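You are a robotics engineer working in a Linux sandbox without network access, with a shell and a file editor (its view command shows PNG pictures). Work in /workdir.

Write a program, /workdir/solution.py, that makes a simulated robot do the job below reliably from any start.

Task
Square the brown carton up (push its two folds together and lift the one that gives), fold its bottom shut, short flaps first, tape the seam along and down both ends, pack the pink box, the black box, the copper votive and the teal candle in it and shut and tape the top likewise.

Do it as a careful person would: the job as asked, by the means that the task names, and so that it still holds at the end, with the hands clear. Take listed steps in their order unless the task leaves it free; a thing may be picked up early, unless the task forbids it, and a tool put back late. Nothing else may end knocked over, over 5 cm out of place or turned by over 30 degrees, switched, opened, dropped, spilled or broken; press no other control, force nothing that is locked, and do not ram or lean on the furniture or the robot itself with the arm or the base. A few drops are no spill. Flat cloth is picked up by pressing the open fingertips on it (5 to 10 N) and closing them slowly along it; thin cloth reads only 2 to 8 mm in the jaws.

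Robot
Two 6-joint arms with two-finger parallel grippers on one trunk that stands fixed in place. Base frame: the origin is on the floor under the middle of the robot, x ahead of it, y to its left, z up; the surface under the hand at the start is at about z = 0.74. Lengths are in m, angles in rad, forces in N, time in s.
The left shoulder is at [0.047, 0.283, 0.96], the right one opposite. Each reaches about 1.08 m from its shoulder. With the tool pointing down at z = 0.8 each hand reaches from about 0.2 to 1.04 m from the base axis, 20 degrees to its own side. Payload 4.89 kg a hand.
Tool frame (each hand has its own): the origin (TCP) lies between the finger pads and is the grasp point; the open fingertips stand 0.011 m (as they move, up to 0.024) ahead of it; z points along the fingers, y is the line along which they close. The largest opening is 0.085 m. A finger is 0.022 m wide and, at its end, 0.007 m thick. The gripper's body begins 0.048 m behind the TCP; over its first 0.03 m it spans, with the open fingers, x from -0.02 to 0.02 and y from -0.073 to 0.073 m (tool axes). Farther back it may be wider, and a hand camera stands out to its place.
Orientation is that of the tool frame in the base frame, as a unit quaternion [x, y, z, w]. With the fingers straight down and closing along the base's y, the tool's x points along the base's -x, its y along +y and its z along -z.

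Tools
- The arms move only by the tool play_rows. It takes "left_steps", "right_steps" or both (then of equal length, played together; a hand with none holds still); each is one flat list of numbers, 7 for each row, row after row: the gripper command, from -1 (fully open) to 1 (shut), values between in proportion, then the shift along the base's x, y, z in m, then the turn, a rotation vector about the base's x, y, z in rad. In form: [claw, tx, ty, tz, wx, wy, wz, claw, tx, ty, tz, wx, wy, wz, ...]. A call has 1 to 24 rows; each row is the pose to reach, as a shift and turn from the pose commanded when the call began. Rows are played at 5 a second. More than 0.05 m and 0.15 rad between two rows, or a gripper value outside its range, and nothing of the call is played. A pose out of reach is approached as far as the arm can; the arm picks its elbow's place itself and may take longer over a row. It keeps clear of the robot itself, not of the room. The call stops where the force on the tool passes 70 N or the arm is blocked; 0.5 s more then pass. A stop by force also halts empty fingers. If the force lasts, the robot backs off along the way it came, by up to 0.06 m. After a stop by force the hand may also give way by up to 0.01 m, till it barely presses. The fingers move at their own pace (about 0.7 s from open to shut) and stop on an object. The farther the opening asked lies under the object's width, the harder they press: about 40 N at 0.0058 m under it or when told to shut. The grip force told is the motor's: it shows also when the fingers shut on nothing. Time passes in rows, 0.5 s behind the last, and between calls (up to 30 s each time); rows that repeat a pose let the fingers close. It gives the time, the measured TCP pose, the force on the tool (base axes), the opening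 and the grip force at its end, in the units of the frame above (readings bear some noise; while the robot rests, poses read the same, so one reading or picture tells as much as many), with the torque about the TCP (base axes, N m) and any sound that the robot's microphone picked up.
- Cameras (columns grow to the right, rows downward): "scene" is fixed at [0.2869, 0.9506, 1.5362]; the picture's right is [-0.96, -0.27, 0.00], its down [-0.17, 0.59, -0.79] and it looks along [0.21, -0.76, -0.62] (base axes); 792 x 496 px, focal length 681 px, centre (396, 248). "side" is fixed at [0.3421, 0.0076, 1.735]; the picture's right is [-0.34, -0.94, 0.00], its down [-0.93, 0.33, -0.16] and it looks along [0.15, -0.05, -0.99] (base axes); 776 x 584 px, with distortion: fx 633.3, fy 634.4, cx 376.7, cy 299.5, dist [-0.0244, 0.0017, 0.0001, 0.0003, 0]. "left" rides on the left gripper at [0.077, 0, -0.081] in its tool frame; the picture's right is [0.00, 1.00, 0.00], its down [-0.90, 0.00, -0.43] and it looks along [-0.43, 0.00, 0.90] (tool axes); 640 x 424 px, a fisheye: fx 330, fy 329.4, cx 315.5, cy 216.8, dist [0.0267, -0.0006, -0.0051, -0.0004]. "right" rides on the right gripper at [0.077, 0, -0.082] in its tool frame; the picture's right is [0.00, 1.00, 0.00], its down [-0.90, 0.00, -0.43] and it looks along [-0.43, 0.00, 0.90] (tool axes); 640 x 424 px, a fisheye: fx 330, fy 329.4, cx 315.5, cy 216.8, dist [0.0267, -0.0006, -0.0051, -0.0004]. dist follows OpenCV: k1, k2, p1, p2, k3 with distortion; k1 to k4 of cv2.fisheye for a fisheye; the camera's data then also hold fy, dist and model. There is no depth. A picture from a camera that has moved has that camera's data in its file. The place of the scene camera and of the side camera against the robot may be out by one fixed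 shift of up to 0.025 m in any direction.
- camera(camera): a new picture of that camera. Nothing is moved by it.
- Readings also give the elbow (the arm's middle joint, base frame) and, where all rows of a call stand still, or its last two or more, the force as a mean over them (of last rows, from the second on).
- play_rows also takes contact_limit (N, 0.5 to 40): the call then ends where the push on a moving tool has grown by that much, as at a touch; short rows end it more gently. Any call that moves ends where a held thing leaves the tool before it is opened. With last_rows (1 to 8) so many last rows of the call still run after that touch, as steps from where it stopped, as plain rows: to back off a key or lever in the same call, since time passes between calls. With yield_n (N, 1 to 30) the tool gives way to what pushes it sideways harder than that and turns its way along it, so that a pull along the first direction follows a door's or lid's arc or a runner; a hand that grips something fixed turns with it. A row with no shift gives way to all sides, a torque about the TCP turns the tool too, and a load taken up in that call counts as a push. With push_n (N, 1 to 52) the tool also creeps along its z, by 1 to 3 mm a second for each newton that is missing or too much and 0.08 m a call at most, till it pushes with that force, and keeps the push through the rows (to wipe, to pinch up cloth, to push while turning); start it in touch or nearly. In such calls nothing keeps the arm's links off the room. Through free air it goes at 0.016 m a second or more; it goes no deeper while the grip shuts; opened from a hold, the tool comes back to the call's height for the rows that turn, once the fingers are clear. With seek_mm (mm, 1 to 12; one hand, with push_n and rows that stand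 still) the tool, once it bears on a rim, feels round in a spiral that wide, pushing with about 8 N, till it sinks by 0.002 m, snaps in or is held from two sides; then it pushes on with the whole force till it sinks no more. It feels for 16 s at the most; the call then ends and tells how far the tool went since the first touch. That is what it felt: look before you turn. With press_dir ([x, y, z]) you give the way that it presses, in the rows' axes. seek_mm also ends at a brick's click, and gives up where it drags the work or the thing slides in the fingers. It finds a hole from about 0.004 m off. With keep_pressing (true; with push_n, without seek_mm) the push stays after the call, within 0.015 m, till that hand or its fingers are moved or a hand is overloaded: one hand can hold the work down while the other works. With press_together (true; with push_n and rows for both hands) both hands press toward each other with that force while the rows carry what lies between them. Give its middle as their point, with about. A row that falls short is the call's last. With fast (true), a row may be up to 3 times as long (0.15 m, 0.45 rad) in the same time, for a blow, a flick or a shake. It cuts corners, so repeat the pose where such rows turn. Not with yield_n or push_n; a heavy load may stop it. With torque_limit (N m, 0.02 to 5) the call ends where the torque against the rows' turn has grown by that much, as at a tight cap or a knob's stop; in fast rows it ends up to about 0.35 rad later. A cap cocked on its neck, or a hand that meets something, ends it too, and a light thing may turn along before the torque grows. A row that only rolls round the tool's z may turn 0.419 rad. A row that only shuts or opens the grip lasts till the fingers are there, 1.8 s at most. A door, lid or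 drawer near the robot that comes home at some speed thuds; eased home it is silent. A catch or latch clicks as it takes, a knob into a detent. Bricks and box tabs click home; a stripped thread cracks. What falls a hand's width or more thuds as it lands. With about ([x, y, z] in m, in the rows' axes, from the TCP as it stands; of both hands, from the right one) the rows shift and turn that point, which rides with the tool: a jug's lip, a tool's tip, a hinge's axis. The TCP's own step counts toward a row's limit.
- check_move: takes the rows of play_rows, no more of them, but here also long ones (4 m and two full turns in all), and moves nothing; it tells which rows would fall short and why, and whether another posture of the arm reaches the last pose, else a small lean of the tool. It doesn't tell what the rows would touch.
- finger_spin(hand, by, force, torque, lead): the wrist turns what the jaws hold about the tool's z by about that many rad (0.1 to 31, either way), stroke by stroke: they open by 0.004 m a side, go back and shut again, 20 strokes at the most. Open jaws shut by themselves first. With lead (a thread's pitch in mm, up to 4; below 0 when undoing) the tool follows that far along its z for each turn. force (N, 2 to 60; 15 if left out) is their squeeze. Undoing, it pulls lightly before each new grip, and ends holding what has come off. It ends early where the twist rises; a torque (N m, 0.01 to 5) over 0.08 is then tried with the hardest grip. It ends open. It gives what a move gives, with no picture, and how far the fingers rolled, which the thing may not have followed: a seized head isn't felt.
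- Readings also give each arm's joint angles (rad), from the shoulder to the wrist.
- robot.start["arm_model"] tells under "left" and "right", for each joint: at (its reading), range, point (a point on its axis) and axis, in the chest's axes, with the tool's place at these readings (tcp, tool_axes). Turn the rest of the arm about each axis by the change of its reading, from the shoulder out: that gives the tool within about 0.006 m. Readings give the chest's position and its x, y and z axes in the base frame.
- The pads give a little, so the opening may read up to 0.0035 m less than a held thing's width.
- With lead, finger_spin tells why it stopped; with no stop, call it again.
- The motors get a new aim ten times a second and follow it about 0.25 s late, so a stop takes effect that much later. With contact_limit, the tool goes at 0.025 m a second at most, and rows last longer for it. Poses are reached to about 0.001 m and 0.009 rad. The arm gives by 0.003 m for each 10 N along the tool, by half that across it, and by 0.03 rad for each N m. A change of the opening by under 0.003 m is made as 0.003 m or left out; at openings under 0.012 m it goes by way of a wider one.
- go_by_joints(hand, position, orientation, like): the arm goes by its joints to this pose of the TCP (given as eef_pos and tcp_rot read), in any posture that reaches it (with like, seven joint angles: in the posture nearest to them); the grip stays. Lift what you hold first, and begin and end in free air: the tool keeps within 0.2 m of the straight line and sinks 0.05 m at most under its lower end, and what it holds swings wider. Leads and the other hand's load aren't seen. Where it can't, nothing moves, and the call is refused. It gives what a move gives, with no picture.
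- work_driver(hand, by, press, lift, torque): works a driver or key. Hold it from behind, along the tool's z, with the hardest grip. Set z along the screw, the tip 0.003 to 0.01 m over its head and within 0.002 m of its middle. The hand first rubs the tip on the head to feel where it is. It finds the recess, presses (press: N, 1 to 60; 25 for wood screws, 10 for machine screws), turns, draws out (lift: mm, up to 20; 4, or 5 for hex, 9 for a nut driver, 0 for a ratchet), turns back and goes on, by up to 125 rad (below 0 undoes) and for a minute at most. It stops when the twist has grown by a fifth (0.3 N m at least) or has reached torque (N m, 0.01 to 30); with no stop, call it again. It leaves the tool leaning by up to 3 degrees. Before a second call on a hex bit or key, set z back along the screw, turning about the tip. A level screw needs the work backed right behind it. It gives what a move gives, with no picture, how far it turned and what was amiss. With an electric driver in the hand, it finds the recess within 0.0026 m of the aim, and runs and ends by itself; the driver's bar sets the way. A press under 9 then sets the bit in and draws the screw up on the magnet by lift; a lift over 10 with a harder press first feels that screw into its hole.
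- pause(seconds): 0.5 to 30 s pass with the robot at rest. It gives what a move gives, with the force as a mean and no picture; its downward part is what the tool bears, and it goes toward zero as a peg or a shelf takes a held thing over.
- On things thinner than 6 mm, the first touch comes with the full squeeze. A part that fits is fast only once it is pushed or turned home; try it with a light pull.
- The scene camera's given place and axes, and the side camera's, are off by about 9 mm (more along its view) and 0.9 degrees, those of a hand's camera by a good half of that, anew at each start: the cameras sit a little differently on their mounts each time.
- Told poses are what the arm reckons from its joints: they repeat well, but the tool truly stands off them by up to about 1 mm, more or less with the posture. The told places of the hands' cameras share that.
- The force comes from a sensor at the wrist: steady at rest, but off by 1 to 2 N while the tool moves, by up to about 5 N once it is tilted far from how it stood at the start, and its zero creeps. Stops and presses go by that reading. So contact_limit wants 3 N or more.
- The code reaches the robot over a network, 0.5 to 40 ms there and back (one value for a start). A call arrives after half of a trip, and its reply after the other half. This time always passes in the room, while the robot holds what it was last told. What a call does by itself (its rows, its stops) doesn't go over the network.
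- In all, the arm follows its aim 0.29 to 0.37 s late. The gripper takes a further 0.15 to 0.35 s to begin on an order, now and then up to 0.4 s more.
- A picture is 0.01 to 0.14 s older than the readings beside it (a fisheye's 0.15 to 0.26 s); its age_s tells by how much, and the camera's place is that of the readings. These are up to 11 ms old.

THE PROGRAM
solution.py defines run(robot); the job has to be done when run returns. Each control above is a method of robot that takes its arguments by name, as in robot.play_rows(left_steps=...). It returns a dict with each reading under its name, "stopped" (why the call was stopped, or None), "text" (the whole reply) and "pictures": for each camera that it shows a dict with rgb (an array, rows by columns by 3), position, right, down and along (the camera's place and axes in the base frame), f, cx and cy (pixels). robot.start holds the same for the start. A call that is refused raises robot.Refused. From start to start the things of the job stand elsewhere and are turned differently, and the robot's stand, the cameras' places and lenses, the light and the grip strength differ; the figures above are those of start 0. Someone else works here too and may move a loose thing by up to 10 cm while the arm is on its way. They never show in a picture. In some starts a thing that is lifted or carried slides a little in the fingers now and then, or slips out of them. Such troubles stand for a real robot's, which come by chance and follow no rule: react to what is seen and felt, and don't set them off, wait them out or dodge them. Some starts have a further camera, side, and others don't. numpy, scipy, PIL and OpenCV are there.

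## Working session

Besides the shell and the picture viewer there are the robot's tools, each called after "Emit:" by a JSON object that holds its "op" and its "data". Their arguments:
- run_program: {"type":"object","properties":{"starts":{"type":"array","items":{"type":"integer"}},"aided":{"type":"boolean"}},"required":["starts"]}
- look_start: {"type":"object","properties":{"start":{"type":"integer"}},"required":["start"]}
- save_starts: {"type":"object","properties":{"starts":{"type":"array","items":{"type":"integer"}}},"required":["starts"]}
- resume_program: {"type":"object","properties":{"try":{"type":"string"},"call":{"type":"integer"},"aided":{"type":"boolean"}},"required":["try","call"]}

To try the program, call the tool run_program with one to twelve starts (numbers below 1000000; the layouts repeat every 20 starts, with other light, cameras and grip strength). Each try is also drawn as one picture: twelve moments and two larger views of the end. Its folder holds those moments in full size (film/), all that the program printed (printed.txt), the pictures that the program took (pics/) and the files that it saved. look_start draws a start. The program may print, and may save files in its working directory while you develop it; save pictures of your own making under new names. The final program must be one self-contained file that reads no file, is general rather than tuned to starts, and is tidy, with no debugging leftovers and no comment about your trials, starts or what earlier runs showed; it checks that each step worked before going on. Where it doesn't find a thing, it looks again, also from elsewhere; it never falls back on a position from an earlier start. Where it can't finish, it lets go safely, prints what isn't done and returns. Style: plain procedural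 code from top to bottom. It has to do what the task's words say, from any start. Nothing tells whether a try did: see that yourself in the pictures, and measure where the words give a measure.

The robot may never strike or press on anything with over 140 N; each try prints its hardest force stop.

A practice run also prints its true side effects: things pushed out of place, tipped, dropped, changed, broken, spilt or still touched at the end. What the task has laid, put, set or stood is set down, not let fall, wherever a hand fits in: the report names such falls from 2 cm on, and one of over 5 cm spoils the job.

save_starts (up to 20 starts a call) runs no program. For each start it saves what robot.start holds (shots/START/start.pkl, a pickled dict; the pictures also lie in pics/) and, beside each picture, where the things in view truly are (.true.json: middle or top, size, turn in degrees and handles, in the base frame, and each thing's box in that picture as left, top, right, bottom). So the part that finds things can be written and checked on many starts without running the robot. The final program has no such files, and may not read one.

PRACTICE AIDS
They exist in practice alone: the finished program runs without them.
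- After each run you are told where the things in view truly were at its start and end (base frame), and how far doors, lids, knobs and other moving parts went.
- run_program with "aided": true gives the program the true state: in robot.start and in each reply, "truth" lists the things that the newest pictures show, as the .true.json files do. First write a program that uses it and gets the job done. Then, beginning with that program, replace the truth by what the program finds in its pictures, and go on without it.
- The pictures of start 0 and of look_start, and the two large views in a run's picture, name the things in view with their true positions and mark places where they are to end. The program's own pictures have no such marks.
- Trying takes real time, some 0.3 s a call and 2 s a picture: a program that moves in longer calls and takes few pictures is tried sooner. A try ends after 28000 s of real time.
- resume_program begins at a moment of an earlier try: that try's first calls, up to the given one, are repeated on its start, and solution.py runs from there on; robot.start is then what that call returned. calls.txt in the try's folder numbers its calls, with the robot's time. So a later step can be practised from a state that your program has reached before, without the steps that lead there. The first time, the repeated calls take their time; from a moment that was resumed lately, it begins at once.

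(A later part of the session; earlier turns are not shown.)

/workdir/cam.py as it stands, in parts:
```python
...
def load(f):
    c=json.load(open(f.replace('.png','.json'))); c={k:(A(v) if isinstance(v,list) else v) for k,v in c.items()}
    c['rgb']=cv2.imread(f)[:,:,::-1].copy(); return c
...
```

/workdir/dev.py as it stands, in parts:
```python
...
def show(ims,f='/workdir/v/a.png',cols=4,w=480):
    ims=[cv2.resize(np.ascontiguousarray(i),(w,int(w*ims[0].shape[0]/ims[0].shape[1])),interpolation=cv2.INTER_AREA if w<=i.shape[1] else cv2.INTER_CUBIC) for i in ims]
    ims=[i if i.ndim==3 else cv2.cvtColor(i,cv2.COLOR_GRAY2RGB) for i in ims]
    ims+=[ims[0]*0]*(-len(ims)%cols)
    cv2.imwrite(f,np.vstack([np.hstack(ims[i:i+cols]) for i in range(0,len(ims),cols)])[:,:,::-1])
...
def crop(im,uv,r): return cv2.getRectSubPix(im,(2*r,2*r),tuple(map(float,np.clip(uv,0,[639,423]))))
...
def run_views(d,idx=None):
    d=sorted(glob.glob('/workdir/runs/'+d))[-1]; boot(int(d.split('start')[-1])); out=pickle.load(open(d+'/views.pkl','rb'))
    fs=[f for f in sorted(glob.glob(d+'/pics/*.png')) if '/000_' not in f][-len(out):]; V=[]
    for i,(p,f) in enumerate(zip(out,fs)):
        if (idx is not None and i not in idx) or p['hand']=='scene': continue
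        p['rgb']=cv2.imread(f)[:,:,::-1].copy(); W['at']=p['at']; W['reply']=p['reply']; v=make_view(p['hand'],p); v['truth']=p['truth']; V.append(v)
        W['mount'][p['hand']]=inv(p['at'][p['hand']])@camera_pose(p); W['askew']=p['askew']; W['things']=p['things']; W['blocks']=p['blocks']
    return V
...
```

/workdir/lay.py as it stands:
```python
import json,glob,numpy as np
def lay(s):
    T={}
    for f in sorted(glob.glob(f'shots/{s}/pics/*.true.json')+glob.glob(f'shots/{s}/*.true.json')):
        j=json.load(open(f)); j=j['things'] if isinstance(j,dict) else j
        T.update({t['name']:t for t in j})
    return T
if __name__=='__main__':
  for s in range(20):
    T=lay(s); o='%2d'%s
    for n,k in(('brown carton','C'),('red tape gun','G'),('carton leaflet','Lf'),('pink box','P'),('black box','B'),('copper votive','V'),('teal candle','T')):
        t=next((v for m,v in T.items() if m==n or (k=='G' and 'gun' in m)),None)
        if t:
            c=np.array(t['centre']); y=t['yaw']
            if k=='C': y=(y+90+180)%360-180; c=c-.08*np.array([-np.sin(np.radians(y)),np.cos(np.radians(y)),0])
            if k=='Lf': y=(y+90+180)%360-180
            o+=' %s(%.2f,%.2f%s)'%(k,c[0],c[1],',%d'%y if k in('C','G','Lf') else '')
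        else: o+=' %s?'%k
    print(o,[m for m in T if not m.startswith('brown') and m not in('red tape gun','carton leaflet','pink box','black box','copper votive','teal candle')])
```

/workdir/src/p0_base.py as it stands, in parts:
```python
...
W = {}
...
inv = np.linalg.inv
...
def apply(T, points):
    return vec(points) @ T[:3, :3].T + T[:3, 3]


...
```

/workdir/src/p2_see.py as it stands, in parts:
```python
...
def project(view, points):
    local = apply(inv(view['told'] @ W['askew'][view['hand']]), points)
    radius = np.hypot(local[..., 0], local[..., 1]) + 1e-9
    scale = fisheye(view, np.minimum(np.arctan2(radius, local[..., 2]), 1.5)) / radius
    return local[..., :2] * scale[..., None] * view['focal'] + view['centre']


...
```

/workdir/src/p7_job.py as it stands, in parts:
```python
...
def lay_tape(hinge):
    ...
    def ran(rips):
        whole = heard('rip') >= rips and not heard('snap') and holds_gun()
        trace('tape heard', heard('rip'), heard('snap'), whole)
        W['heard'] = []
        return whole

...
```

Emit:
{"op": "run_program", "data": {"starts": [102,103,104,109,110,106], "aided": true}}

```text
start 102: the program ran to its end; ended at 117 s after 53 calls; force stops 0; side effects: none; picture: runs/047_start102/film.png
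truly, at the start (base frame, m): brown carton middle [0.486, 0.236, 0.742], turned -76.0 degrees; pink box middle [0.396, -0.12, 0.763], turned -102.0 degrees; brown carton inside top [0.443, 0.225, 0.823], turned -76.0 degrees; black box middle [0.608, -0.044, 0.757], turned 19.0 degrees; copper votive middle [0.309, -0.079, 0.771], turned 149.0 degrees; teal candle middle [0.306, -0.25, 0.773], turned 167.0 degrees; brown carton left top flap middle [0.565, 0.281, 0.748], turned to 0.0 degrees (shut 90.0, open 0.0); brown carton left wall middle [0.48, 0.26, 0.748], turned to 2.0 degrees (shut 90.0, open 0.0); red tape gun middle [0.473, 0.454, 0.769], turned 3.0 degrees; video lamp switch middle [0.7, -0.452, 1.033], slid to 0.008 (shut 0.0, open 0.008); brown carton front top flap middle [0.575, 0.258, 0.742], turned to 0.0 degrees (shut 90.0, open 0.0); brown carton left bottom flap middle [0.395, 0.239, 0.748], turned to 0.0 degrees (shut 90.0, open 0.0); brown carton back wall middle [0.525, 0.081, 0.751], turned to 178.0 degrees (shut 90.0, open 0.0); brown carton back bottom flap middle [0.436, 0.058, 0.751], turned to 0.0 degrees (shut 90.0, open 0.0); brown carton front bottom flap middle [0.397, 0.214, 0.742], turned to 0.0 degrees (shut 90.0, open 0.0); carton leaflet middle [0.82, 0.023, 0.873], turned -88.0 degrees
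truly, at the end (base frame, m): brown carton middle [0.541, 0.007, 0.742], turned -73.0 degrees; pink box middle [0.39, -0.141, 0.763], turned -150.0 degrees; brown carton inside top [0.498, -0.006, 0.823], turned -73.0 degrees; black box middle [0.62, -0.13, 0.757], turned 52.0 degrees; copper votive middle [0.309, -0.079, 0.771], turned 149.0 degrees; teal candle middle [0.306, -0.25, 0.773], turned 167.0 degrees; brown carton back bottom flap middle [0.459, -0.037, 0.904], turned to 0.1 degrees (shut 90.0, open 0.0); brown carton back wall middle [0.546, -0.01, 0.904], turned to 96.4 degrees (shut 90.0, open 0.0); brown carton back top flap middle [0.634, 0.016, 0.904], turned to 0.1 degrees (shut 90.0, open 0.0); brown carton left wall middle [0.513, 0.1, 0.823], turned to 83.6 degrees (shut 90.0, open 0.0); brown carton right bottom flap middle [0.491, -0.129, 0.823], turned to -0.0 degrees (shut 90.0, open 0.0); brown carton left bottom flap middle [0.429, 0.075, 0.823], turned to 0.0 degrees (shut 90.0, open 0.0); brown carton right wall middle [0.575, -0.104, 0.823], turned to 83.6 degrees (shut 90.0, open 0.0); brown carton left top flap middle [0.596, 0.126, 0.823], turned to 0.0 degrees (shut 90.0, open 0.0); brown carton right top flap middle [0.658, -0.079, 0.823], turned to -0.0 degrees (shut 90.0, open 0.0)
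truly, parts that move: brown carton left top flap turns from 90 (shut) to 0 (open) degrees: 0 at the start, 0 to 0 on the way, 0 at the end; brown carton left wall turns from 90 (shut) to 0 (open) degrees: 2 at the start, 2 to 135 on the way, 83.6 at the end; video lamp switch slides from 0 (shut) to 8 (open) mm: 8 at the start, 8 to 8 on the way, 8 at the end; brown carton front top flap turns from 90 (shut) to 0 (open) degrees: 0 at the start, 0 to 0 on the way, 0 at the end; brown carton left bottom flap turns from 90 (shut) to 0 (open) degrees: 0 at the start, 0 to 0 on the way, 0 at the end; brown carton back wall turns from 90 (shut) to 0 (open) degrees: 178 at the start, 45 to 178 on the way, 96.4 at the end; brown carton back bottom flap turns from 90 (shut) to 0 (open) degrees: 0 at the start, 0 to 0.1 on the way, 0.1 at the end; brown carton front bottom flap turns from 90 (shut) to 0 (open) degrees: 0 at the start, 0 to 0 on the way, 0 at the end
FAILED 2 stand it on end Stuck('a good cannot be moved out of the way') t=108

start 103: the program ran to its end; ended at 1075 s after 481 calls; force stops 0; side effects: none; picture: runs/047_start103/film.png
truly, at the start (base frame, m): brown carton middle [0.78, 0.169, 0.742], turned -106.0 degrees; pink box middle [0.733, -0.266, 0.763], turned -21.0 degrees; brown carton inside top [0.737, 0.182, 0.823], turned -106.0 degrees; black box middle [0.557, -0.133, 0.757], turned 46.0 degrees; copper votive middle [0.558, 0.082, 0.771], turned 176.0 degrees; teal candle middle [0.467, 0.052, 0.773], turned 100.0 degrees; brown carton right bottom flap middle [0.644, 0.016, 0.745], turned to -0.0 degrees (shut 90.0, open 0.0); brown carton back bottom flap middle [0.647, 0.042, 0.751], turned to 0.0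 degrees (shut 90.0, open 0.0); brown carton back wall middle [0.735, 0.016, 0.751], turned to 178.0 degrees (shut 90.0, open 0.0); brown carton back top flap middle [0.822, -0.01, 0.751], turned to 0.0 degrees (shut 90.0, open 0.0); brown carton left bottom flap middle [0.703, 0.218, 0.748], turned to 0.0 degrees (shut 90.0, open 0.0); brown carton front bottom flap middle [0.692, 0.195, 0.742], turned to 0.0 degrees (shut 90.0, open 0.0); carton leaflet middle [0.974, -0.113, 0.873], turned -129.0 degrees; brown carton left wall middle [0.787, 0.193, 0.748], turned to 2.0 degrees (shut 90.0, open 0.0)
truly, at the end (base frame, m): brown carton middle [0.513, 0.061, 0.792], turned 17.0 degrees; pink box middle [0.569, 0.024, 0.77], turned -73.0 degrees; brown carton inside top [0.537, -0.017, 0.748], turned 17.0 degrees; black box middle [0.518, -0.052, 0.764], turned -73.0 degrees; copper votive middle [0.594, -0.05, 0.778], turned 74.0 degrees; teal candle middle [0.492, 0.021, 0.78], turned 87.0 degrees; brown carton back top flap middle [0.555, -0.054, 0.843], turned to 90.0 degrees (shut 90.0, open 0.0); brown carton left top flap middle [0.476, -0.034, 0.839], turned to 89.7 degrees (shut 90.0, open 0.0); brown carton back wall middle [0.568, -0.093, 0.792], turned to 92.4 degrees (shut 90.0, open 0.0); brown carton right top flap middle [0.604, 0.003, 0.839], turned to 89.7 degrees (shut 90.0, open 0.0); brown carton front top flap middle [0.525, 0.023, 0.843], turned to 89.8 degrees (shut 90.0, open 0.0); brown carton left wall middle [0.438, -0.048, 0.792], turned to 87.6 degrees (shut 90.0, open 0.0); brown carton back bottom flap middle [0.555, -0.054, 0.742], turned to 90.0 degrees (shut 90.0, open 0.0); brown carton right wall middle [0.642, 0.016, 0.792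], turned to 87.6 degrees (shut 90.0, open 0.0); brown carton left bottom flap middle [0.476, -0.034, 0.745], turned to 89.7 degrees (shut 90.0, open 0.0); brown carton front bottom flap middle [0.525, 0.023, 0.742], turned to 90.0 degrees (shut 90.0, open 0.0)
truly, parts that move: brown carton right bottom flap turns from 90 (shut) to 0 (open) degrees: -0 at the start, -1 to 92.6 on the way, 89.7 at the end; brown carton back bottom flap turns from 90 (shut) to 0 (open) degrees: 0 at the start, 0 to 90.3 on the way, 90 at the end; brown carton back wall turns from 90 (shut) to 0 (open) degrees: 178 at the start, 45.1 to 178 on the way, 92.4 at the end; brown carton back top flap turns from 90 (shut) to 0 (open) degrees: 0 at the start, -47.3 to 90.3 on the way, 90 at the end; brown carton left bottom flap turns from 90 (shut) to 0 (open) degrees: 0 at the start, -0.2 to 92.1 on the way, 89.7 at the end; brown carton front bottom flap turns from 90 (shut) to 0 (open) degrees: 0 at the start, 0 to 90.3 on the way, 90 at the end; brown carton left wall turns from 90 (shut) to 0 (open) degrees: 2 at the start, 2 to 134.9 on the way, 87.6 at the end; video lamp switch slides from 0 (shut) to 8 (open) mm: 8 at the start, 8 to 8 on the way, 8 at the end
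FAILED 9 tape its top Stuck('the tape does not hold') t=1066

start 104: the program ran to its end; ended at 915 s after 431 calls; force stops 0; side effects: none; picture: runs/047_start104/film.png
truly, at the start (base frame, m): pink box middle [0.253, -0.196, 0.763], turned -48.0 degrees; brown carton inside top [0.307, 0.123, 0.823], turned -63.0 degrees; black box middle [0.567, -0.193, 0.757], turned -139.0 degrees; copper votive middle [0.433, -0.25, 0.771], turned -37.0 degrees; teal candle middle [0.347, -0.245, 0.773], turned 101.0 degrees; video lamp switch middle [0.65, -0.502, 1.033], slid to 0.008 (shut 0.0, open 0.008); brown carton left top flap middle [0.413, 0.205, 0.748], turned to 0.0 degrees (shut 90.0, open 0.0); brown carton front top flap middle [0.428, 0.185, 0.742], turned to 0.0 degrees (shut 90.0, open 0.0); red tape gun middle [0.436, 0.416, 0.769], turned 11.0 degrees; brown carton back top flap middle [0.501, 0.042, 0.751], turned to 0.0 degrees (shut 90.0, open 0.0); carton leaflet middle [0.743, 0.009, 0.873], turned -91.0 degrees; brown carton left wall middle [0.335, 0.166, 0.748], turned to 2.0 degrees (shut 90.0, open 0.0); brown carton right top flap middle [0.509, 0.018, 0.745], turned to -0.0 degrees (shut 90.0, open 0.0); brown carton back wall middle [0.419, 0.001, 0.751], turned to 178.0 degrees (shut 90.0, open 0.0); brown carton right wall middle [0.431, -0.022, 0.745], turned to 2.0 degrees (shut 90.0, open 0.0); brown carton left bottom flap middle [0.257, 0.126, 0.748], turned to 0.0 degrees (shut 90.0, open 0.0)
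truly, at the end (base frame, m): brown carton middle [0.413, 0.077, 0.792], turned 16.0 degrees; pink box middle [0.466, 0.036, 0.77], turned 107.0 degrees; brown carton inside top [0.436, -0.002, 0.748], turned 16.0 degrees; black box middle [0.414, -0.041, 0.764], turned 107.0 degrees; copper votive middle [0.49, -0.037, 0.778], turned -106.0 degrees; teal candle middle [0.39, 0.034, 0.78], turned -171.0 degrees; brown carton back top flap middle [0.453, -0.04, 0.843], turned to 90.0 degrees (shut 90.0, open 0.0); brown carton left top flap middle [0.375, -0.018, 0.839], turned to 89.7 degrees (shut 90.0, open 0.0); brown carton back wall middle [0.464, -0.079, 0.792], turned to 92.4 degrees (shut 90.0, open 0.0); brown carton front top flap middle [0.424, 0.038, 0.843], turned to 89.9 degrees (shut 90.0, open 0.0); brown carton right top flap middle [0.503, 0.016, 0.839], turned to 89.7 degrees (shut 90.0, open 0.0); brown carton left wall middle [0.336, -0.031, 0.792], turned to 87.6 degrees (shut 90.0, open 0.0); brown carton back bottom flap middle [0.453, -0.04, 0.742], turned to 90.0 degrees (shut 90.0, open 0.0); brown carton right wall middle [0.542, 0.028, 0.792], turned to 87.6 degrees (shut 90.0, open 0.0); brown carton left bottom flap middle [0.375, -0.018, 0.745], turned to 89.7 degrees (shut 90.0, open 0.0); brown carton front bottom flap middle [0.424, 0.038, 0.742], turned to 90.0 degrees (shut 90.0, open 0.0)
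truly, parts that move: video lamp switch slides from 0 (shut) to 8 (open) mm: 8 at the start, 8 to 8 on the way, 8 at the end; brown carton left top flap turns from 90 (shut) to 0 (open) degrees: 0 at the start, -45.1 to 90.9 on the way, 89.7 at the end; brown carton front top flap turns from 90 (shut) to 0 (open) degrees: 0 at the start, -45.9 to 90.3 on the way, 89.9 at the end; brown carton back top flap turns from 90 (shut) to 0 (open) degrees: 0 at the start, -44.1 to 90.3 on the way, 90 at the end; brown carton left wall turns from 90 (shut) to 0 (open) degrees: 2 at the start, 2 to 134.9 on the way, 87.6 at the end; brown carton right top flap turns from 90 (shut) to 0 (open) degrees: -0 at the start, -46.4 to 90 on the way, 89.7 at the end; brown carton back wall turns from 90 (shut) to 0 (open) degrees: 178 at the start, 45.1 to 178 on the way, 92.4 at the end; brown carton right wall turns from 90 (shut) to 0 (open) degrees: 2 at the start, 2 to 90 on the way, 87.6 at the end
FAILED 9 tape its top Stuck('the tape does not hold') t=906

start 109: the program ran to its end; ended at 1087 s after 479 calls; force stops 0; side effects: none; picture: runs/047_start109/film.png
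truly, at the start (base frame, m): brown carton middle [0.751, 0.094, 0.742], turned -131.0 degrees; pink box middle [0.447, -0.234, 0.763], turned 43.0 degrees; brown carton inside top [0.717, 0.124, 0.823], turned -131.0 degrees; black box middle [0.359, -0.173, 0.757], turned 36.0 degrees; copper votive middle [0.423, -0.068, 0.771], turned -89.0 degrees; teal candle middle [0.382, 0.084, 0.773], turned -75.0 degrees; red tape gun middle [0.87, 0.254, 0.769], turned -45.0 degrees; brown carton left bottom flap middle [0.701, 0.171, 0.748], turned to 0.0 degrees (shut 90.0, open 0.0); brown carton front bottom flap middle [0.682, 0.154, 0.742], turned to 0.0 degrees (shut 90.0, open 0.0); carton leaflet middle [0.744, -0.262, 0.873], turned -139.0 degrees; brown carton left wall middle [0.767, 0.113, 0.748], turned to 2.0 degrees (shut 90.0, open 0.0); brown carton right wall middle [0.629, -0.046, 0.745], turned to 2.0 degrees (shut 90.0, open 0.0); brown carton right top flap middle [0.695, -0.103, 0.745], turned to -0.0 degrees (shut 90.0, open 0.0); brown carton left top flap middle [0.833, 0.056, 0.748], turned to 0.0 degrees (shut 90.0, open 0.0); brown carton back wall middle [0.646, -0.026, 0.751], turned to 178.0 degrees (shut 90.0, open 0.0); brown carton back top flap middle [0.715, -0.086, 0.751], turned to 0.0 degrees (shut 90.0, open 0.0)
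truly, at the end (base frame, m): brown carton middle [0.415, 0.074, 0.792], turned 19.0 degrees; pink box middle [0.47, 0.037, 0.77], turned 109.0 degrees; brown carton inside top [0.442, -0.004, 0.748], turned 19.0 degrees; black box middle [0.422, -0.044, 0.764], turned -70.0 degrees; copper votive middle [0.497, -0.035, 0.778], turned 95.0 degrees; teal candle middle [0.394, 0.03, 0.78], turned -80.0 degrees; brown carton front top flap middle [0.428, 0.035, 0.843], turned to 90.1 degrees (shut 90.0, open 0.0); brown carton back top flap middle [0.461, -0.04, 0.843], turned to 90.2 degrees (shut 90.0, open 0.0); brown carton left top flap middle [0.381, -0.023, 0.839], turned to 89.9 degrees (shut 90.0, open 0.0); brown carton right top flap middle [0.508, 0.018, 0.839], turned to 89.9 degrees (shut 90.0, open 0.0); brown carton back wall middle [0.474, -0.079, 0.792], turned to 92.3 degrees (shut 90.0, open 0.0); brown carton left wall middle [0.344, -0.038, 0.792], turned to 87.7 degrees (shut 90.0, open 0.0); brown carton right wall middle [0.545, 0.032, 0.792], turned to 87.7 degrees (shut 90.0, open 0.0); brown carton front bottom flap middle [0.428, 0.035, 0.742], turned to 90.0 degrees (shut 90.0, open 0.0); brown carton left bottom flap middle [0.381, -0.023, 0.745], turned to 89.7 degrees (shut 90.0, open 0.0); brown carton back bottom flap middle [0.461, -0.04, 0.742], turned to 90.0 degrees (shut 90.0, open 0.0)
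truly, parts that move: brown carton left bottom flap turns from 90 (shut) to 0 (open) degrees: 0 at the start, 0 to 91.5 on the way, 89.7 at the end; brown carton front bottom flap turns from 90 (shut) to 0 (open) degrees: 0 at the start, 0 to 90.3 on the way, 90 at the end; brown carton left wall turns from 90 (shut) to 0 (open) degrees: 2 at the start, 2 to 133.6 on the way, 87.7 at the end; brown carton right wall turns from 90 (shut) to 0 (open) degrees: 2 at the start, 2 to 133.6 on the way, 87.7 at the end; brown carton right top flap turns from 90 (shut) to 0 (open) degrees: -0 at the start, -42.5 to 90 on the way, 89.9 at the end; brown carton left top flap turns from 90 (shut) to 0 (open) degrees: 0 at the start, -47.9 to 90.3 on the way, 89.9 at the end; brown carton back wall turns from 90 (shut) to 0 (open) degrees: 178 at the start, 46.4 to 178 on the way, 92.3 at the end; brown carton back top flap turns from 90 (shut) to 0 (open) degrees: 0 at the start, -49.1 to 90.3 on the way, 90.2 at the end
done 9 t=1087

start 110: the program ran to its end; ended at 677 s after 329 calls; force stops 0; side effects: none; picture: runs/047_start110/film.png
truly, at the start (base frame, m): brown carton middle [0.456, 0.314, 0.742], turned -94.0 degrees; pink box middle [0.517, -0.006, 0.763], turned 13.0 degrees; brown carton inside top [0.412, 0.317, 0.823], turned -94.0 degrees; black box middle [0.648, -0.021, 0.757], turned 14.0 degrees; copper votive middle [0.474, -0.113, 0.771], turned 135.0 degrees; teal candle middle [0.39, -0.036, 0.773], turned 108.0 degrees; red tape gun middle [0.437, 0.551, 0.769], turned 13.0 degrees; brown carton left wall middle [0.458, 0.339, 0.748], turned to 2.0 degrees (shut 90.0, open 0.0); brown carton left top flap middle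 [0.545, 0.332, 0.748], turned to 0.0 degrees (shut 90.0, open 0.0); brown carton front top flap middle [0.547, 0.307, 0.742], turned to 0.0 degrees (shut 90.0, open 0.0); brown carton left bottom flap middle [0.371, 0.345, 0.748], turned to 0.0 degrees (shut 90.0, open 0.0); brown carton front bottom flap middle [0.365, 0.32, 0.742], turned to 0.0 degrees (shut 90.0, open 0.0); carton leaflet middle [0.758, 0.256, 0.873], turned -83.0 degrees; brown carton back wall middle [0.445, 0.154, 0.751], turned to 178.0 degrees (shut 90.0, open 0.0); brown carton back top flap middle [0.536, 0.148, 0.751], turned to 0.0 degrees (shut 90.0, open 0.0); brown carton back bottom flap middle [0.354, 0.161, 0.751], turned to 0.0 degrees (shut 90.0, open 0.0)
truly, at the end (base frame, m): brown carton middle [0.384, 0.081, 0.871], turned -164.0 degrees; pink box middle [0.765, -0.034, 0.763], turned -60.0 degrees; brown carton inside top [0.406, 0.002, 0.916], turned -164.0 degrees; black box middle [0.653, -0.031, 0.757], turned 21.0 degrees; copper votive middle [0.69, -0.125, 0.771], turned 90.0 degrees; teal candle middle [0.585, -0.125, 0.773], turned -102.0 degrees; brown carton back bottom flap middle [0.412, -0.039, 0.922], turned to 89.9 degrees (shut 90.0, open 0.0); brown carton right bottom flap middle [0.34, -0.018, 0.918], turned to 89.7 degrees (shut 90.0, open 0.0); brown carton back wall middle [0.423, -0.078, 0.871], turned to 92.2 degrees (shut 90.0, open 0.0); brown carton left bottom flap middle [0.467, 0.021, 0.918], turned to 89.7 degrees (shut 90.0, open 0.0); brown carton front bottom flap middle [0.395, 0.042, 0.922], turned to 89.6 degrees (shut 90.0, open 0.0); brown carton right wall middle [0.301, -0.028, 0.871], turned to 87.8 degrees (shut 90.0, open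 0.0); brown carton left wall middle [0.507, 0.03, 0.871], turned to 87.8 degrees (shut 90.0, open 0.0); brown carton back top flap middle [0.423, -0.078, 0.78], turned to 0.8 degrees (shut 90.0, open 0.0); brown carton right top flap middle [0.301, -0.027, 0.784], turned to 0.1 degrees (shut 90.0, open 0.0); brown carton left top flap middle [0.507, 0.03, 0.784], turned to -0.0 degrees (shut 90.0, open 0.0)
truly, parts that move: brown carton left wall turns from 90 (shut) to 0 (open) degrees: 2 at the start, 2 to 135 on the way, 87.8 at the end; brown carton left top flap turns from 90 (shut) to 0 (open) degrees: 0 at the start, 0 to 0 on the way, -0 at the end; brown carton front top flap turns from 90 (shut) to 0 (open) degrees: 0 at the start, 0 to 2.9 on the way, 2.8 at the end; brown carton left bottom flap turns from 90 (shut) to 0 (open) degrees: 0 at the start, -0.6 to 92.5 on the way, 89.7 at the end; brown carton front bottom flap turns from 90 (shut) to 0 (open) degrees: 0 at the start, 0 to 90.3 on the way, 89.6 at the end; brown carton back wall turns from 90 (shut) to 0 (open) degrees: 178 at the start, 45 to 178 on the way, 92.2 at the end; brown carton back top flap turns from 90 (shut) to 0 (open) degrees: 0 at the start, 0 to 1.1 on the way, 0.8 at the end; brown carton back bottom flap turns from 90 (shut) to 0 (open) degrees: 0 at the start, 0 to 90.3 on the way, 89.9 at the end
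FAILED 4 tape its bottom Stuck('the tape does not hold') t=669

start 106: the program ran to its end; ended at 1059 s after 460 calls; force stops 0; side effects: none; picture: runs/047_start106/film.png
truly, at the start (base frame, m): brown carton middle [0.48, 0.146, 0.742], turned -82.0 degrees; pink box middle [0.304, -0.066, 0.763], turned -15.0 degrees; brown carton inside top [0.436, 0.14, 0.823], turned -82.0 degrees; black box middle [0.707, -0.158, 0.757], turned -140.0 degrees; copper votive middle [0.47, -0.175, 0.771], turned -53.0 degrees; teal candle middle [0.388, -0.171, 0.773], turned 112.0 degrees; video lamp switch middle [0.7, -0.402, 1.033], slid to 0.008 (shut 0.0, open 0.008); carton leaflet middle [0.755, 0.272, 0.873], turned -95.0 degrees; brown carton left top flap middle [0.563, 0.183, 0.748], turned to 0.0 degrees (shut 90.0, open 0.0); brown carton left wall middle [0.477, 0.171, 0.748], turned to 2.0 degrees (shut 90.0, open 0.0); brown carton front top flap middle [0.571, 0.159, 0.742], turned to 0.0 degrees (shut 90.0, open 0.0); brown carton left bottom flap middle [0.39, 0.159, 0.748], turned to 0.0 degrees (shut 90.0, open 0.0); brown carton back top flap middle [0.593, 0.001, 0.751], turned to 0.0 degrees (shut 90.0, open 0.0); brown carton right wall middle [0.507, -0.037, 0.745], turned to 2.0 degrees (shut 90.0, open 0.0); brown carton front bottom flap middle [0.39, 0.133, 0.742], turned to 0.0 degrees (shut 90.0, open 0.0); brown carton back wall middle [0.503, -0.012, 0.751], turned to 178.0 degrees (shut 90.0, open 0.0)
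truly, at the end (base frame, m): brown carton middle [0.405, 0.053, 0.792], turned 8.0 degrees; pink box middle [0.451, 0.006, 0.77], turned 98.0 degrees; brown carton inside top [0.416, -0.028, 0.748], turned 8.0 degrees; black box middle [0.387, -0.063, 0.764], turned 98.0 degrees; copper votive middle [0.463, -0.071, 0.778], turned 15.0 degrees; teal candle middle [0.376, 0.015, 0.78], turned -1.0 degrees; brown carton front top flap middle [0.41, 0.013, 0.843], turned to 89.9 degrees (shut 90.0, open 0.0); brown carton back top flap middle [0.428, -0.068, 0.843], turned to 90.0 degrees (shut 90.0, open 0.0); brown carton left top flap middle [0.353, -0.035, 0.839], turned to 89.7 degrees (shut 90.0, open 0.0); brown carton right top flap middle [0.485, -0.02, 0.839], turned to 89.7 degrees (shut 90.0, open 0.0); brown carton back wall middle [0.433, -0.108, 0.792], turned to 92.4 degrees (shut 90.0, open 0.0); brown carton left wall middle [0.313, -0.042, 0.792], turned to 87.6 degrees (shut 90.0, open 0.0)
truly, parts that move: video lamp switch slides from 0 (shut) to 8 (open) mm: 8 at the start, 8 to 8 on the way, 8 at the end; brown carton left top flap turns from 90 (shut) to 0 (open) degrees: 0 at the start, -45 to 90.1 on the way, 89.7 at the end; brown carton left wall turns from 90 (shut) to 0 (open) degrees: 2 at the start, 2 to 135 on the way, 87.6 at the end; brown carton front top flap turns from 90 (shut) to 0 (open) degrees: 0 at the start, -46.6 to 90.3 on the way, 89.9 at the end; brown carton left bottom flap turns from 90 (shut) to 0 (open) degrees: 0 at the start, -0.2 to 92.3 on the way, 89.7 at the end; brown carton back top flap turns from 90 (shut) to 0 (open) degrees: 0 at the start, -42.6 to 90.3 on the way, 90 at the end; brown carton right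 wall turns from 90 (shut) to 0 (open) degrees: 2 at the start, 2 to 90 on the way, 87.6 at the end; brown carton front bottom flap turns from 90 (shut) to 0 (open) degrees: 0 at the start, 0 to 90.3 on the way, 90 at the end
FAILED 9 tape its top Stuck('the tape does not hold') t=1050
```

```bash
cd /workdir && for r in 103 104 109 110 106; do echo "== $r"; ./lg 047_start$r 4 9 | grep "tape heard\|near,top\|snap\|===== [49]" | sed 's/l\[[^]]*\]//; s/r\[[^]]*\]//' | cut -c1-90 | tr '\n' '|' | sed 's/ \+/ /g; s/=====/\n/g; s/tape heard/th/g; s/heard: //g'; echo; done
```

```text
== 103
 286.6 
 4 tape its bottom| 334.6 th 2 0 True| 341.2 th 2 0 True| 378.9 th 5 0 True| 384.5 near,top,far -0.108 0.009 0.115| 384.5 th 1 0 True| 386.6 F2,2,-6 o22g30 snap| 711.0 
 9 tape its top| 759.6 th 1 0 True| 767.7 th 3 0 True| 795.0 th 6 0 True| 805.7 F3,3,-7 o23g30 rip,snap,rip| 805.7 near,top,far -0.113 0.004 0.104| 805.7 th 3 1 False| 807.8 F11,6,0 o23g29 F-2,-1,16 o0 snap| 882.0 th 1 0 True| 914.0 th 9 0 True| 920.9 F1,4,-8 o23g30 rip,snap,rip| 920.9 near,top,far -0.111 0.007 0.108| 920.9 th 3 1 False| 922.9 F6,5,-4 o23g30 snap|1003.2 th 2 0 True|1031.3 th 9 0 True|1038.2 F2,4,-6 o23g31 rip,snap,rip|1038.2 near,top,far -0.115 0.007 0.108|1038.2 th 3 1 False|1040.3 F6,4,-6 o23g30 snap|
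== 104
 155.3 
 4 tape its bottom| 198.9 th 2 0 True| 209.2 th 3 0 True| 242.9 th 6 0 True| 249.6 near,top,far -0.113 0.011 0.115| 249.6 th 2 0 True| 251.6 F4,3,-1 o22g33 snap| 570.7 
 9 tape its top| 608.1 F-5,0,0 o22g33 snap,rip| 614.6 th 2 0 True| 620.0 th 2 0 True| 645.3 th 7 0 True| 651.9 F4,3,0 o22g33 rip,snap,rip| 651.9 near,top,far -0.116 0.009 0.111| 651.9 th 3 1 False| 653.9 F9,4,2 o22g34 snap| 716.2 F-5,0,0 o22g32 snap,rip| 722.7 th 2 0 True| 762.1 th 8 0 True| 769.9 F4,3,0 o22g34 rip,snap,rip| 769.9 near,top,far -0.117 0.01 0.112| 769.9 th 3 1 False| 771.9 F7,4,2 o22g33 snap| 832.5 F-6,-1,0 o22g33 snap,rip| 838.9 th 2 0 True| 874.7 th 9 0 True| 881.3 F4,4,0 o22g34 rip,snap,rip| 881.3 near,top,far -0.115 0.009 0.113| 881.3 th 3 1 False| 883.3 F7,4,2 o22g33 rip,snap|
== 109
 278.9 
 4 tape its bottom| 324.7 th 2 0 True| 334.9 th 2 0 True| 358.3 th 6 0 True| 369.9 near,top,far -0.111 0.009 0.101| 369.9 th 2 0 True| 379.5 F-1,-1,-6 o22g26 snap| 446.5 th 2 0 True| 479.1 th 9 0 True| 484.6 near,top,far -0.114 0.01 0.113| 484.6 th 1 0 True| 486.6 F3,0,-6 o22g25 snap| 870.5 
 9 tape its top| 918.3 th 0 0 False|1020.1 th 2 0 True|1025.6 th 2 0 True|1048.8 th 5 0 True|1058.0 near,top,far -0.114 0.011 0.098|1058.0 th 1 0 True|1060.0 F1,1,-6 o22g26 snap|
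== 110
 262.8 
 4 tape its bottom| 310.2 th 2 0 True| 327.2 th 2 0 True| 361.3 th 6 0 True| 370.8 near,top,far -0.112 0.005 0.1| 370.8 th 2 0 True| 380.0 F-2,0,-2 o22g26 snap| 458.6 th 1 0 True| 492.3 th 9 0 True| 501.8 near,top,far -0.109 0.005 0.106| 501.8 th 2 0 True| 511.7 F-2,0,-3 o22g27 snap| 589.7 th 2 0 True| 626.2 th 8 0 True| 637.0 near,top,far -0.112 0.007 0.1| 637.0 th 2 0 True| 646.8 F-2,0,-2 o22g26 snap|
== 106
 295.6 
 4 tape its bottom| 343.2 th 2 0 True| 348.9 th 2 0 True| 373.9 th 6 0 True| 380.8 near,top,far -0.114 0.013 0.114| 380.8 th 2 0 True| 382.9 F3,0,-4 o22g29 snap| 674.8 
 9 tape its top| 718.1 F-7,-1,-5 o23g30 snap,rip| 724.5 th 2 0 True| 733.8 th 2 0 True| 760.6 th 5 0 True| 771.4 F3,0,-2 o22g30 rip,snap,rip| 771.4 near,top,far -0.11 0.01 0.115| 771.4 th 3 1 False| 773.4 F4,0,-3 o23g30 snap| 849.3 F-6,-1,-6 o22g30 snap,rip| 855.7 th 2 0 True| 898.0 th 8 0 True| 903.7 F2,0,-3 o22g30 rip,snap,rip| 903.7 near,top,far -0.112 0.011 0.116| 903.7 th 2 1 False| 905.8 F3,0,-4 o22g30 snap| 977.7 F-8,-2,-4 o22g30 snap,rip| 985.3 th 2 0 True|1015.0 th 9 0 True|1022.0 near,top,far -0.112 0.01 0.117|1022.0 th 1 0 True|1024.1 F4,0,-3 o22g30 snap,rip,snap|
```

```bash
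cd /workdir && ./lg 047_start104 9 9 | cut -c1-130 | head -70
```

```text
 570.7 ===== 9 tape its top
 570.7 gun slant 5
 575.4 l[383,388,879] F0,0,0 o60 r[504,15,866] F1,-2,6 o61g3
575.4 pic 39 left [0.413,0.077,0.792] 16.0 90 bbf=90 btf=89 fbf=90 ftf=90 ltf=89 rbf=89 rtf=89
 575.4 gun [ 0.436 0.419 11.65 ] 0.864 0.772
 576.7 l[385,390,814] F0,0,0 o60 
 579.1 l[388,392,769] F-1,0,0 o60 
 581.1 l[389,391,769] F-1,0,0 o22g8 
 584.0 l[389,391,854] F-1,0,-3 o22g9 
 585.8 
 587.6 l[388,391,939] F0,0,-4 o22g34 
 588.8 r[504,15,866] F-1,0,10 o61g3
 593.9 l[385,174,1010] F-1,2,0 o22g34 
 596.5 l[404,106,1011] F-1,3,0 o22g33 
 597.7 l[398,130,1071] F0,2,-1 o22g32 
 601.9 l[223,-63,1034] F-1,1,0 o22g32 
 603.9 l[233,-60,964] F-1,1,0 o22g33 
 605.7 l[247,-56,975] F-4,0,0 o22g32 
 606.9 l[250,-56,978] F-6,0,0 o22g32 heard: rip
 608.1 l[250,-55,984] F-5,0,0 o22g33 heard: snap,rip
 611.4 l[267,-51,1045] F-2,1,1 o22g33 heard: rip
 614.6 l[310,-38,1056] F-2,1,12 o22g33 heard: rip
 614.6 tape heard 2 0 True
 615.8 l[311,-38,1056] F-2,1,8 o22g33 
 618.0 l[351,-26,1057] F-2,1,8 o22g33 heard: rip
 620.0 l[388,-16,1058] F-2,1,8 o22g33 heard: rip
 620.0 tape heard 2 0 True
 621.4 r[533,-91,901] F0,0,-2 o66
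 623.8 r[438,-83,893] F1,-1,2 o0
 625.8 r[438,-82,865] F-1,-2,17 o0
 628.4 l[445,1,1058] F-2,1,8 o22g34 heard: rip
 631.8 l[533,26,1055] F-2,1,8 o22g32 heard: rip,rip
 634.6 l[594,43,1038] F-2,2,4 o22g32 heard: rip
 635.9 l[595,44,1037] F-1,2,9 o22g33 
 637.1 
 639.9 l[650,59,1007] F-1,1,5 o22g33 heard: rip
 641.1 l[650,58,1006] F0,2,8 o22g33 heard: rip
 642.9 l[668,63,1005] F-2,1,7 o22g33 heard: rip
 644.1 l[672,64,1006] F-2,1,6 o22g33 
 645.3 l[676,66,1003] F2,2,2 o22g32 
 645.3 tape heard 7 0 True
 646.5 l[676,66,997] F3,2,0 o22g32 heard: rip
 647.7 l[673,66,997] F4,2,0 o22g33 
 648.9 
 651.9 l[671,66,940] F4,3,0 o22g33 heard: rip,snap,rip
 651.9 near,top,far -0.116 0.009 0.111
 651.9 tape heard 3 1 False
 653.9 l[652,61,957] F9,4,2 o22g34 heard: snap
 656.4 l[692,71,1041] F-1,2,-1 o22g33 
 662.0 l[389,391,939] F0,-1,-4 o22g33 
 665.0 l[389,391,795] F0,0,0 o22g33 
 666.9 l[388,391,772] F-1,-1,3 o22g32 r[438,-83,865] F1,-1,4 o0 @ 1 (left hand): TOUCH
 668.9 l[389,391,772] F0,0,0 o60 
 670.3 l[386,390,872] F0,0,0 o60 
 673.5 l[378,109,1128] F0,0,0 o60 
673.5 pic 40 left [0.413,0.077,0.792] 16.0 90 bbf=90 btf=90 ftf=90 lbf=89 ltf=89 lw=87 rbf=89 rtf=89
 676.0 l[474,121,1128] F0,0,0 o60 
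676.0 pic 41 left
 676.0 top shut [ 0.44 -0.001 16.724 -1.505 90. 89.973 90. 89.952] 0.736 0.794
 676.0 gun slant 5
 680.8 l[384,390,879] F0,-1,0 o60 
680.8 pic 42 left
 680.8 gun [ 0.437 0.42 11.715] 0.863 0.807
 682.1 l[385,391,814] F-1,-1,1 o60 
 684.5 l[390,392,769] F-1,-1,1 o60 
 686.7 l[389,392,769] F0,0,1 o22g10 
 689.5 l[389,392,853] F-1,0,-3 o22g10 
 691.1 
 693.0 l[389,392,939] F-1,0,-4 o22g33 
 694.2 r[438,-83,865] F0,0,8 o0
```

```bash
cd /workdir && cat rect4.py; cat e_w.py; grep " pic " runs/047_start104/log.txt | awk '{print $1,$3,$4}' | tr '\n' '|' | tail -c 600
```

```text
exec(open('/workdir/dev.py').read())
ims=[]
for a in sys.argv[1:]:
    d,i,k,side,H=a.split(':'); H=float(H); side=int(side); v=run_views(d,[int(i)])[0]; T=pickle.load(open(glob.glob('runs/'+d)[0]+'/state.pkl','rb'))[int(k)]['things']['carton']
    y,z=np.meshgrid(np.linspace(.1,-.1,401),np.linspace(H+.025,H-.13,311))
    uv=project(v,apply(T,np.stack([np.full_like(y,side*(LONG+.0018)),y,z],-1)))
    im=cv2.remap(v['raw'],uv.astype(np.float32),None,cv2.INTER_CUBIC); im=np.clip(im*1.5,0,255).astype(np.uint8)
    for k in range(0,16): cv2.line(im,(0,k*20+10),(14,k*20+10),(255,255,255),1)
    ims.append(im)
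show(ims,cols=4,w=401)

def walls(hinge, ends=(-1, 1), hand='right'):
    F = W['things']['carton']
    for e in ends:
        best = None
        for back, aside, high in itertools.product((0.1, 0.13), (0, -0.05, 0.05, -0.1, 0.1), (0.08, 0.12, 0.16, 0.2)):
            eye, tg = apply(F, (e * (LONG + back), aside, hinge + high)), apply(F, (e * LONG, 0, hinge - 0.03))
            T = viewpoint(hand, eye, tg, unit((tg - eye) * (1, 1, 0)))
            q = {h: solve_joints(h, T if h == hand else W['aim'][h]) for h in HANDS}
            fr = room(q, obstacles(), dict.fromkeys(HANDS, WIDE), only=hand)
            c = high + abs(aside) - back
            if fr > 0.025 and (best is None or c < best[0]):
                best = c, T
        if best:
            travel(**{hand: best[1]}, **{hand + '_gap': WIDE})
            look(hand)


def exp5():
    travel(left=AWAY)
    walls(BOTTOM_UP)
    turn_over()
    travel(left=AWAY)
    walls(UPRIGHT)
    raise SystemExit


STEPS[5] = ('exp', exp5)
|28.9 8 left|28.9 9 right|50.8 10 left|50.8 11 right|77.9 12 left|77.9 13 right|107.3 14 left|107.3 15 right|152.9 16 left|155.3 17 left|160.0 18 left|273.8 19 left|273.8 20 right|297.4 21 left|297.4 22 right|319.0 23 left|319.0 24 right|342.9 25 left|342.9 26 right|349.0 27 right|382.3 28 right|404.4 29 right|406.9 30 right|409.7 31 right|441.2 32 right|472.5 33 right|483.8 34 right|514.6 35 left|514.6 36 right|568.2 37 left|570.7 38 left|575.4 39 left|673.5 40 left|676.0 41 left|680.8 42 left|791.8 43 left|794.3 44 left|799.1 45 left|903.9 46 left|906.4 47 left|906.4 48 scene|914.6 49 scene|
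```

View /workdir/runs/047_start104/film/10_915s.png

```text
The path /workdir/runs/047_start104/film/10_915s.png does not exist. Please provide a valid path.
```

```bash
cd /workdir && python3 - <<'EOF'
exec(open('dev.py').read())
ims=[]
for d,idx in (('047_start104',(37,38,40,41)),('047_start106',None)):
    P=pickle.load(open('runs/%s/views.pkl'%d,'rb'))
    if idx is None:
        t9=[float(l.split()[0]) for l in open('runs/%s/log.txt'%d) if '===== 9' in l][0]
        k=max(i for i,p in enumerate(P) if p['t']<=t9); idx=(k-1,k,k+2,k+3)
    for i in idx:
        v=run_views(d,[i])[0]; T=W['things']['carton']; print(d,i,apply(inv(T),v['told'][:3,3]).round(2))
        ims.append(crop(v['raw'],project(v,apply(T,(0,0,.05))),110))
show(ims,cols=4,w=330)
EOF
```

```text
047_start104 37 [-0.05  0.2   0.46]
047_start104 38 [0.11 0.18 0.46]
047_start104 40 [-0.05  0.2   0.46]
047_start104 41 [0.11 0.18 0.46]
047_start106 37 [-0.08  0.19  0.46]
047_start106 38 [0.08 0.19 0.46]
047_start106 40 [-0.08  0.19  0.46]
047_start106 41 [0.08 0.19 0.46]
```

View /workdir/v/a.png

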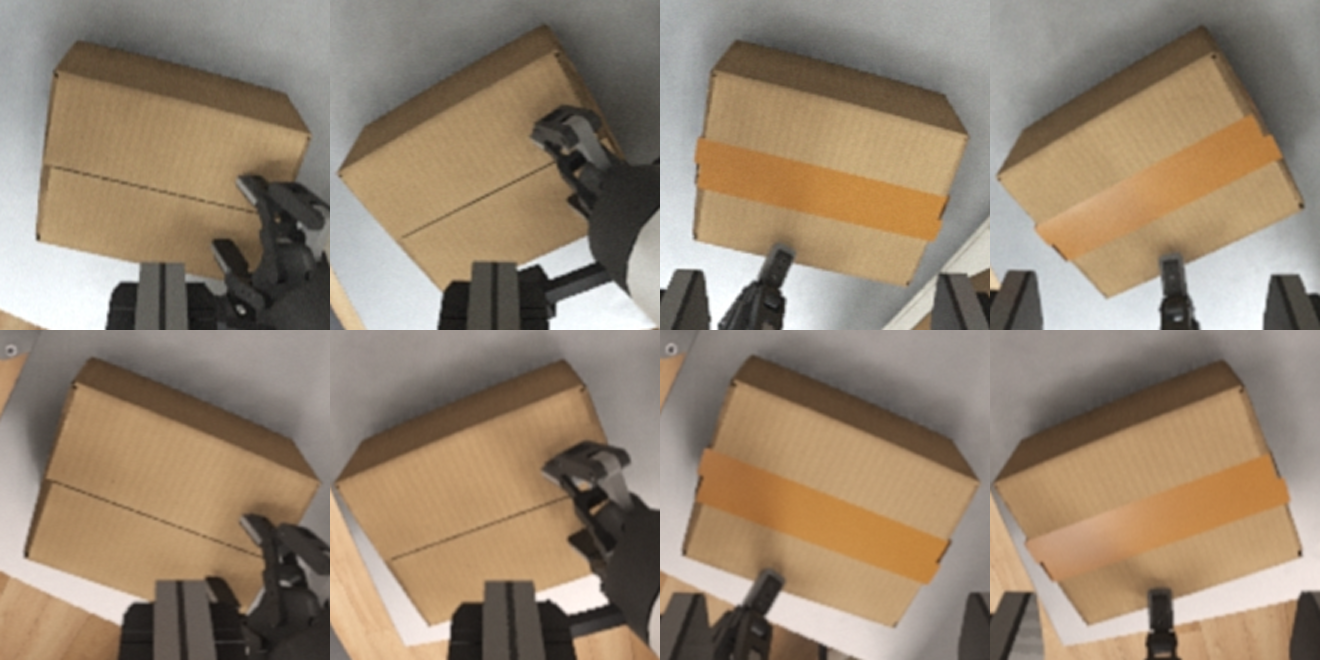

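```bash
cd /workdir && ./lg 047_start110 4 4 | cut -c1-120 | sed -n '14,72p' | grep -v "^ *[0-9.]* *$"; echo; ./lg 047_start109 9 9 | cut -c1-120 | sed -n '14,32p' | grep -v "^ *[0-9.]* *$"
```

```text
 288.4 l[375,106,1088] F-1,2,-2 o22g26 
 289.6 l[368,130,1147] F-1,0,-2 o22g26 
 294.7 l[189,-59,1110] F-1,0,-1 o22g26 
 296.8 l[200,-55,1042] F-1,0,-1 o22g26 
 298.6 l[214,-52,1052] F-4,-1,-2 o22g26 
 299.9 l[217,-51,1055] F-5,-1,-2 o22g26 r[470,15,944] F-1,-1,12 o62g3
 301.2 l[218,-50,1057] F-5,-2,-2 o22g26 heard: rip
 302.5 l[220,-51,1058] F-6,-1,-2 o22g27 
 303.8 l[220,-50,1063] F-5,-1,-2 o22g26 
 307.1 l[243,-44,1125] F-1,0,-1 o22g26 r[469,15,944] F-3,-2,12 o62g3 heard: rip,rip
 310.2 l[282,-34,1128] F-1,0,-2 o22g26 
 310.2 tape heard 2 0 True
 311.4 l[281,-34,1128] F-2,0,4 o22g26 
 314.0 l[281,-33,1128] F-2,0,8 o22g26 
 315.3 l[281,-34,1128] F-2,0,6 o22g26 
 317.4 l[319,-24,1129] F-3,0,7 o22g26 heard: rip
 320.0 l[320,-25,1129] F-2,1,2 o22g26 
 321.2 l[319,-24,1129] F-3,0,7 o22g26 
 323.8 l[320,-24,1129] F-2,0,5 o22g26 
 327.2 l[355,-15,1130] F-2,-1,6 o22g26 heard: rip
 327.2 tape heard 2 0 True
 328.7 r[496,-92,978] F-1,0,-1 o66
 331.2 r[404,-83,970] F1,1,1 o0
 333.3 r[404,-83,943] F-3,1,17 o0
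 335.9 l[413,0,1130] F-2,0,6 o22g26 heard: rip,rip
 339.4 l[501,23,1127] F-2,-1,5 o22g26 heard: rip,rip
 340.7 l[501,23,1127] F-2,-1,8 o22g26 
 342.0 l[501,23,1127] F-2,-1,5 o22g26 
 344.6 l[501,23,1127] F-2,-1,7 o22g27 
 347.2 l[501,23,1127] F-2,-1,6 o22g26 
 350.1 l[563,39,1111] F-2,0,2 o22g27 heard: rip
 351.3 l[564,38,1110] F-1,0,7 o22g26 
 353.9 l[563,38,1110] F-2,0,4 o22g26 
 355.2 l[564,38,1110] F-1,0,6 o22g26 
 358.1 l[619,53,1080] F-1,-1,4 o22g27 
 359.4 l[620,53,1079] F0,0,6 o22g25 
 361.3 l[643,59,1077] F-2,-1,-2 o22g26 heard: rip
 361.3 tape heard 6 0 True
 362.5 l[643,60,1071] F1,0,-2 o22g26 
 363.8 l[638,59,1072] F3,0,-2 o23g26 heard: rip
 365.1 l[636,58,1071] F3,0,-2 o23g26 
 366.4 l[633,57,1071] F2,1,-2 o23g27 
 367.7 l[631,56,1072] F3,0,-2 o24g27 
 370.8 l[631,57,1014] F2,0,-2 o24g27 heard: rip
 370.8 near,top,far -0.112 0.005 0.1
 370.8 tape heard 2 0 True
 372.9 l[611,53,1033] F12,4,4 o24g28 r[403,-83,943] F-6,0,19 o0
 374.6 l[600,50,1044] F10,3,4 o25g26 
 376.2 l[587,46,1055] F9,1,4 o25g27 
 378.1 l[571,41,1069] F4,1,2 o25g27 
 380.0 l[569,40,1152] F-2,0,-2 o22g26 heard: snap
 384.5 l[510,320,1228] F0,1,-1 o22g26 

 891.0 l[722,275,988] F-1,0,-2 o0 r[524,21,868] F0,-3,6 o60g3 heard: thud | @ 6 (left hand): the held thing left the too
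 895.7 l[400,175,1010] F-1,0,-2 o0 
 898.3 l[422,108,1011] F-1,0,-2 o0 
 899.5 l[415,132,1071] F-1,0,-2 o0 
 904.0 l[246,-66,1033] F-1,0,-2 o0 
 906.1 l[254,-62,965] F-1,-1,-2 o0 
 907.9 l[270,-58,976] F-2,0,-2 o0 
 909.1 l[276,-56,980] F-2,0,-2 o0 
 910.4 l[282,-54,985] F-1,-1,-2 o0 
 911.6 l[285,-53,988] F-1,0,-2 o0 
 912.8 l[285,-53,994] F-1,0,-2 o0 
 918.3 l[344,-35,1052] F-1,-1,-2 o0 
 918.3 tape heard 0 0 False
 920.1 l[344,-35,1137] F-1,0,-2 o0 
 925.3 l[538,81,1319] F-2,0,-2 o0 
 928.9 l[826,277,939] F-1,0,-1 o0 
 931.0 l[826,277,940] F-1,0,-1 o60 
 932.4 l[814,289,1036] F-1,0,-2 o60 
 934.3 l[832,327,960] F-1,0,0 o60 
```

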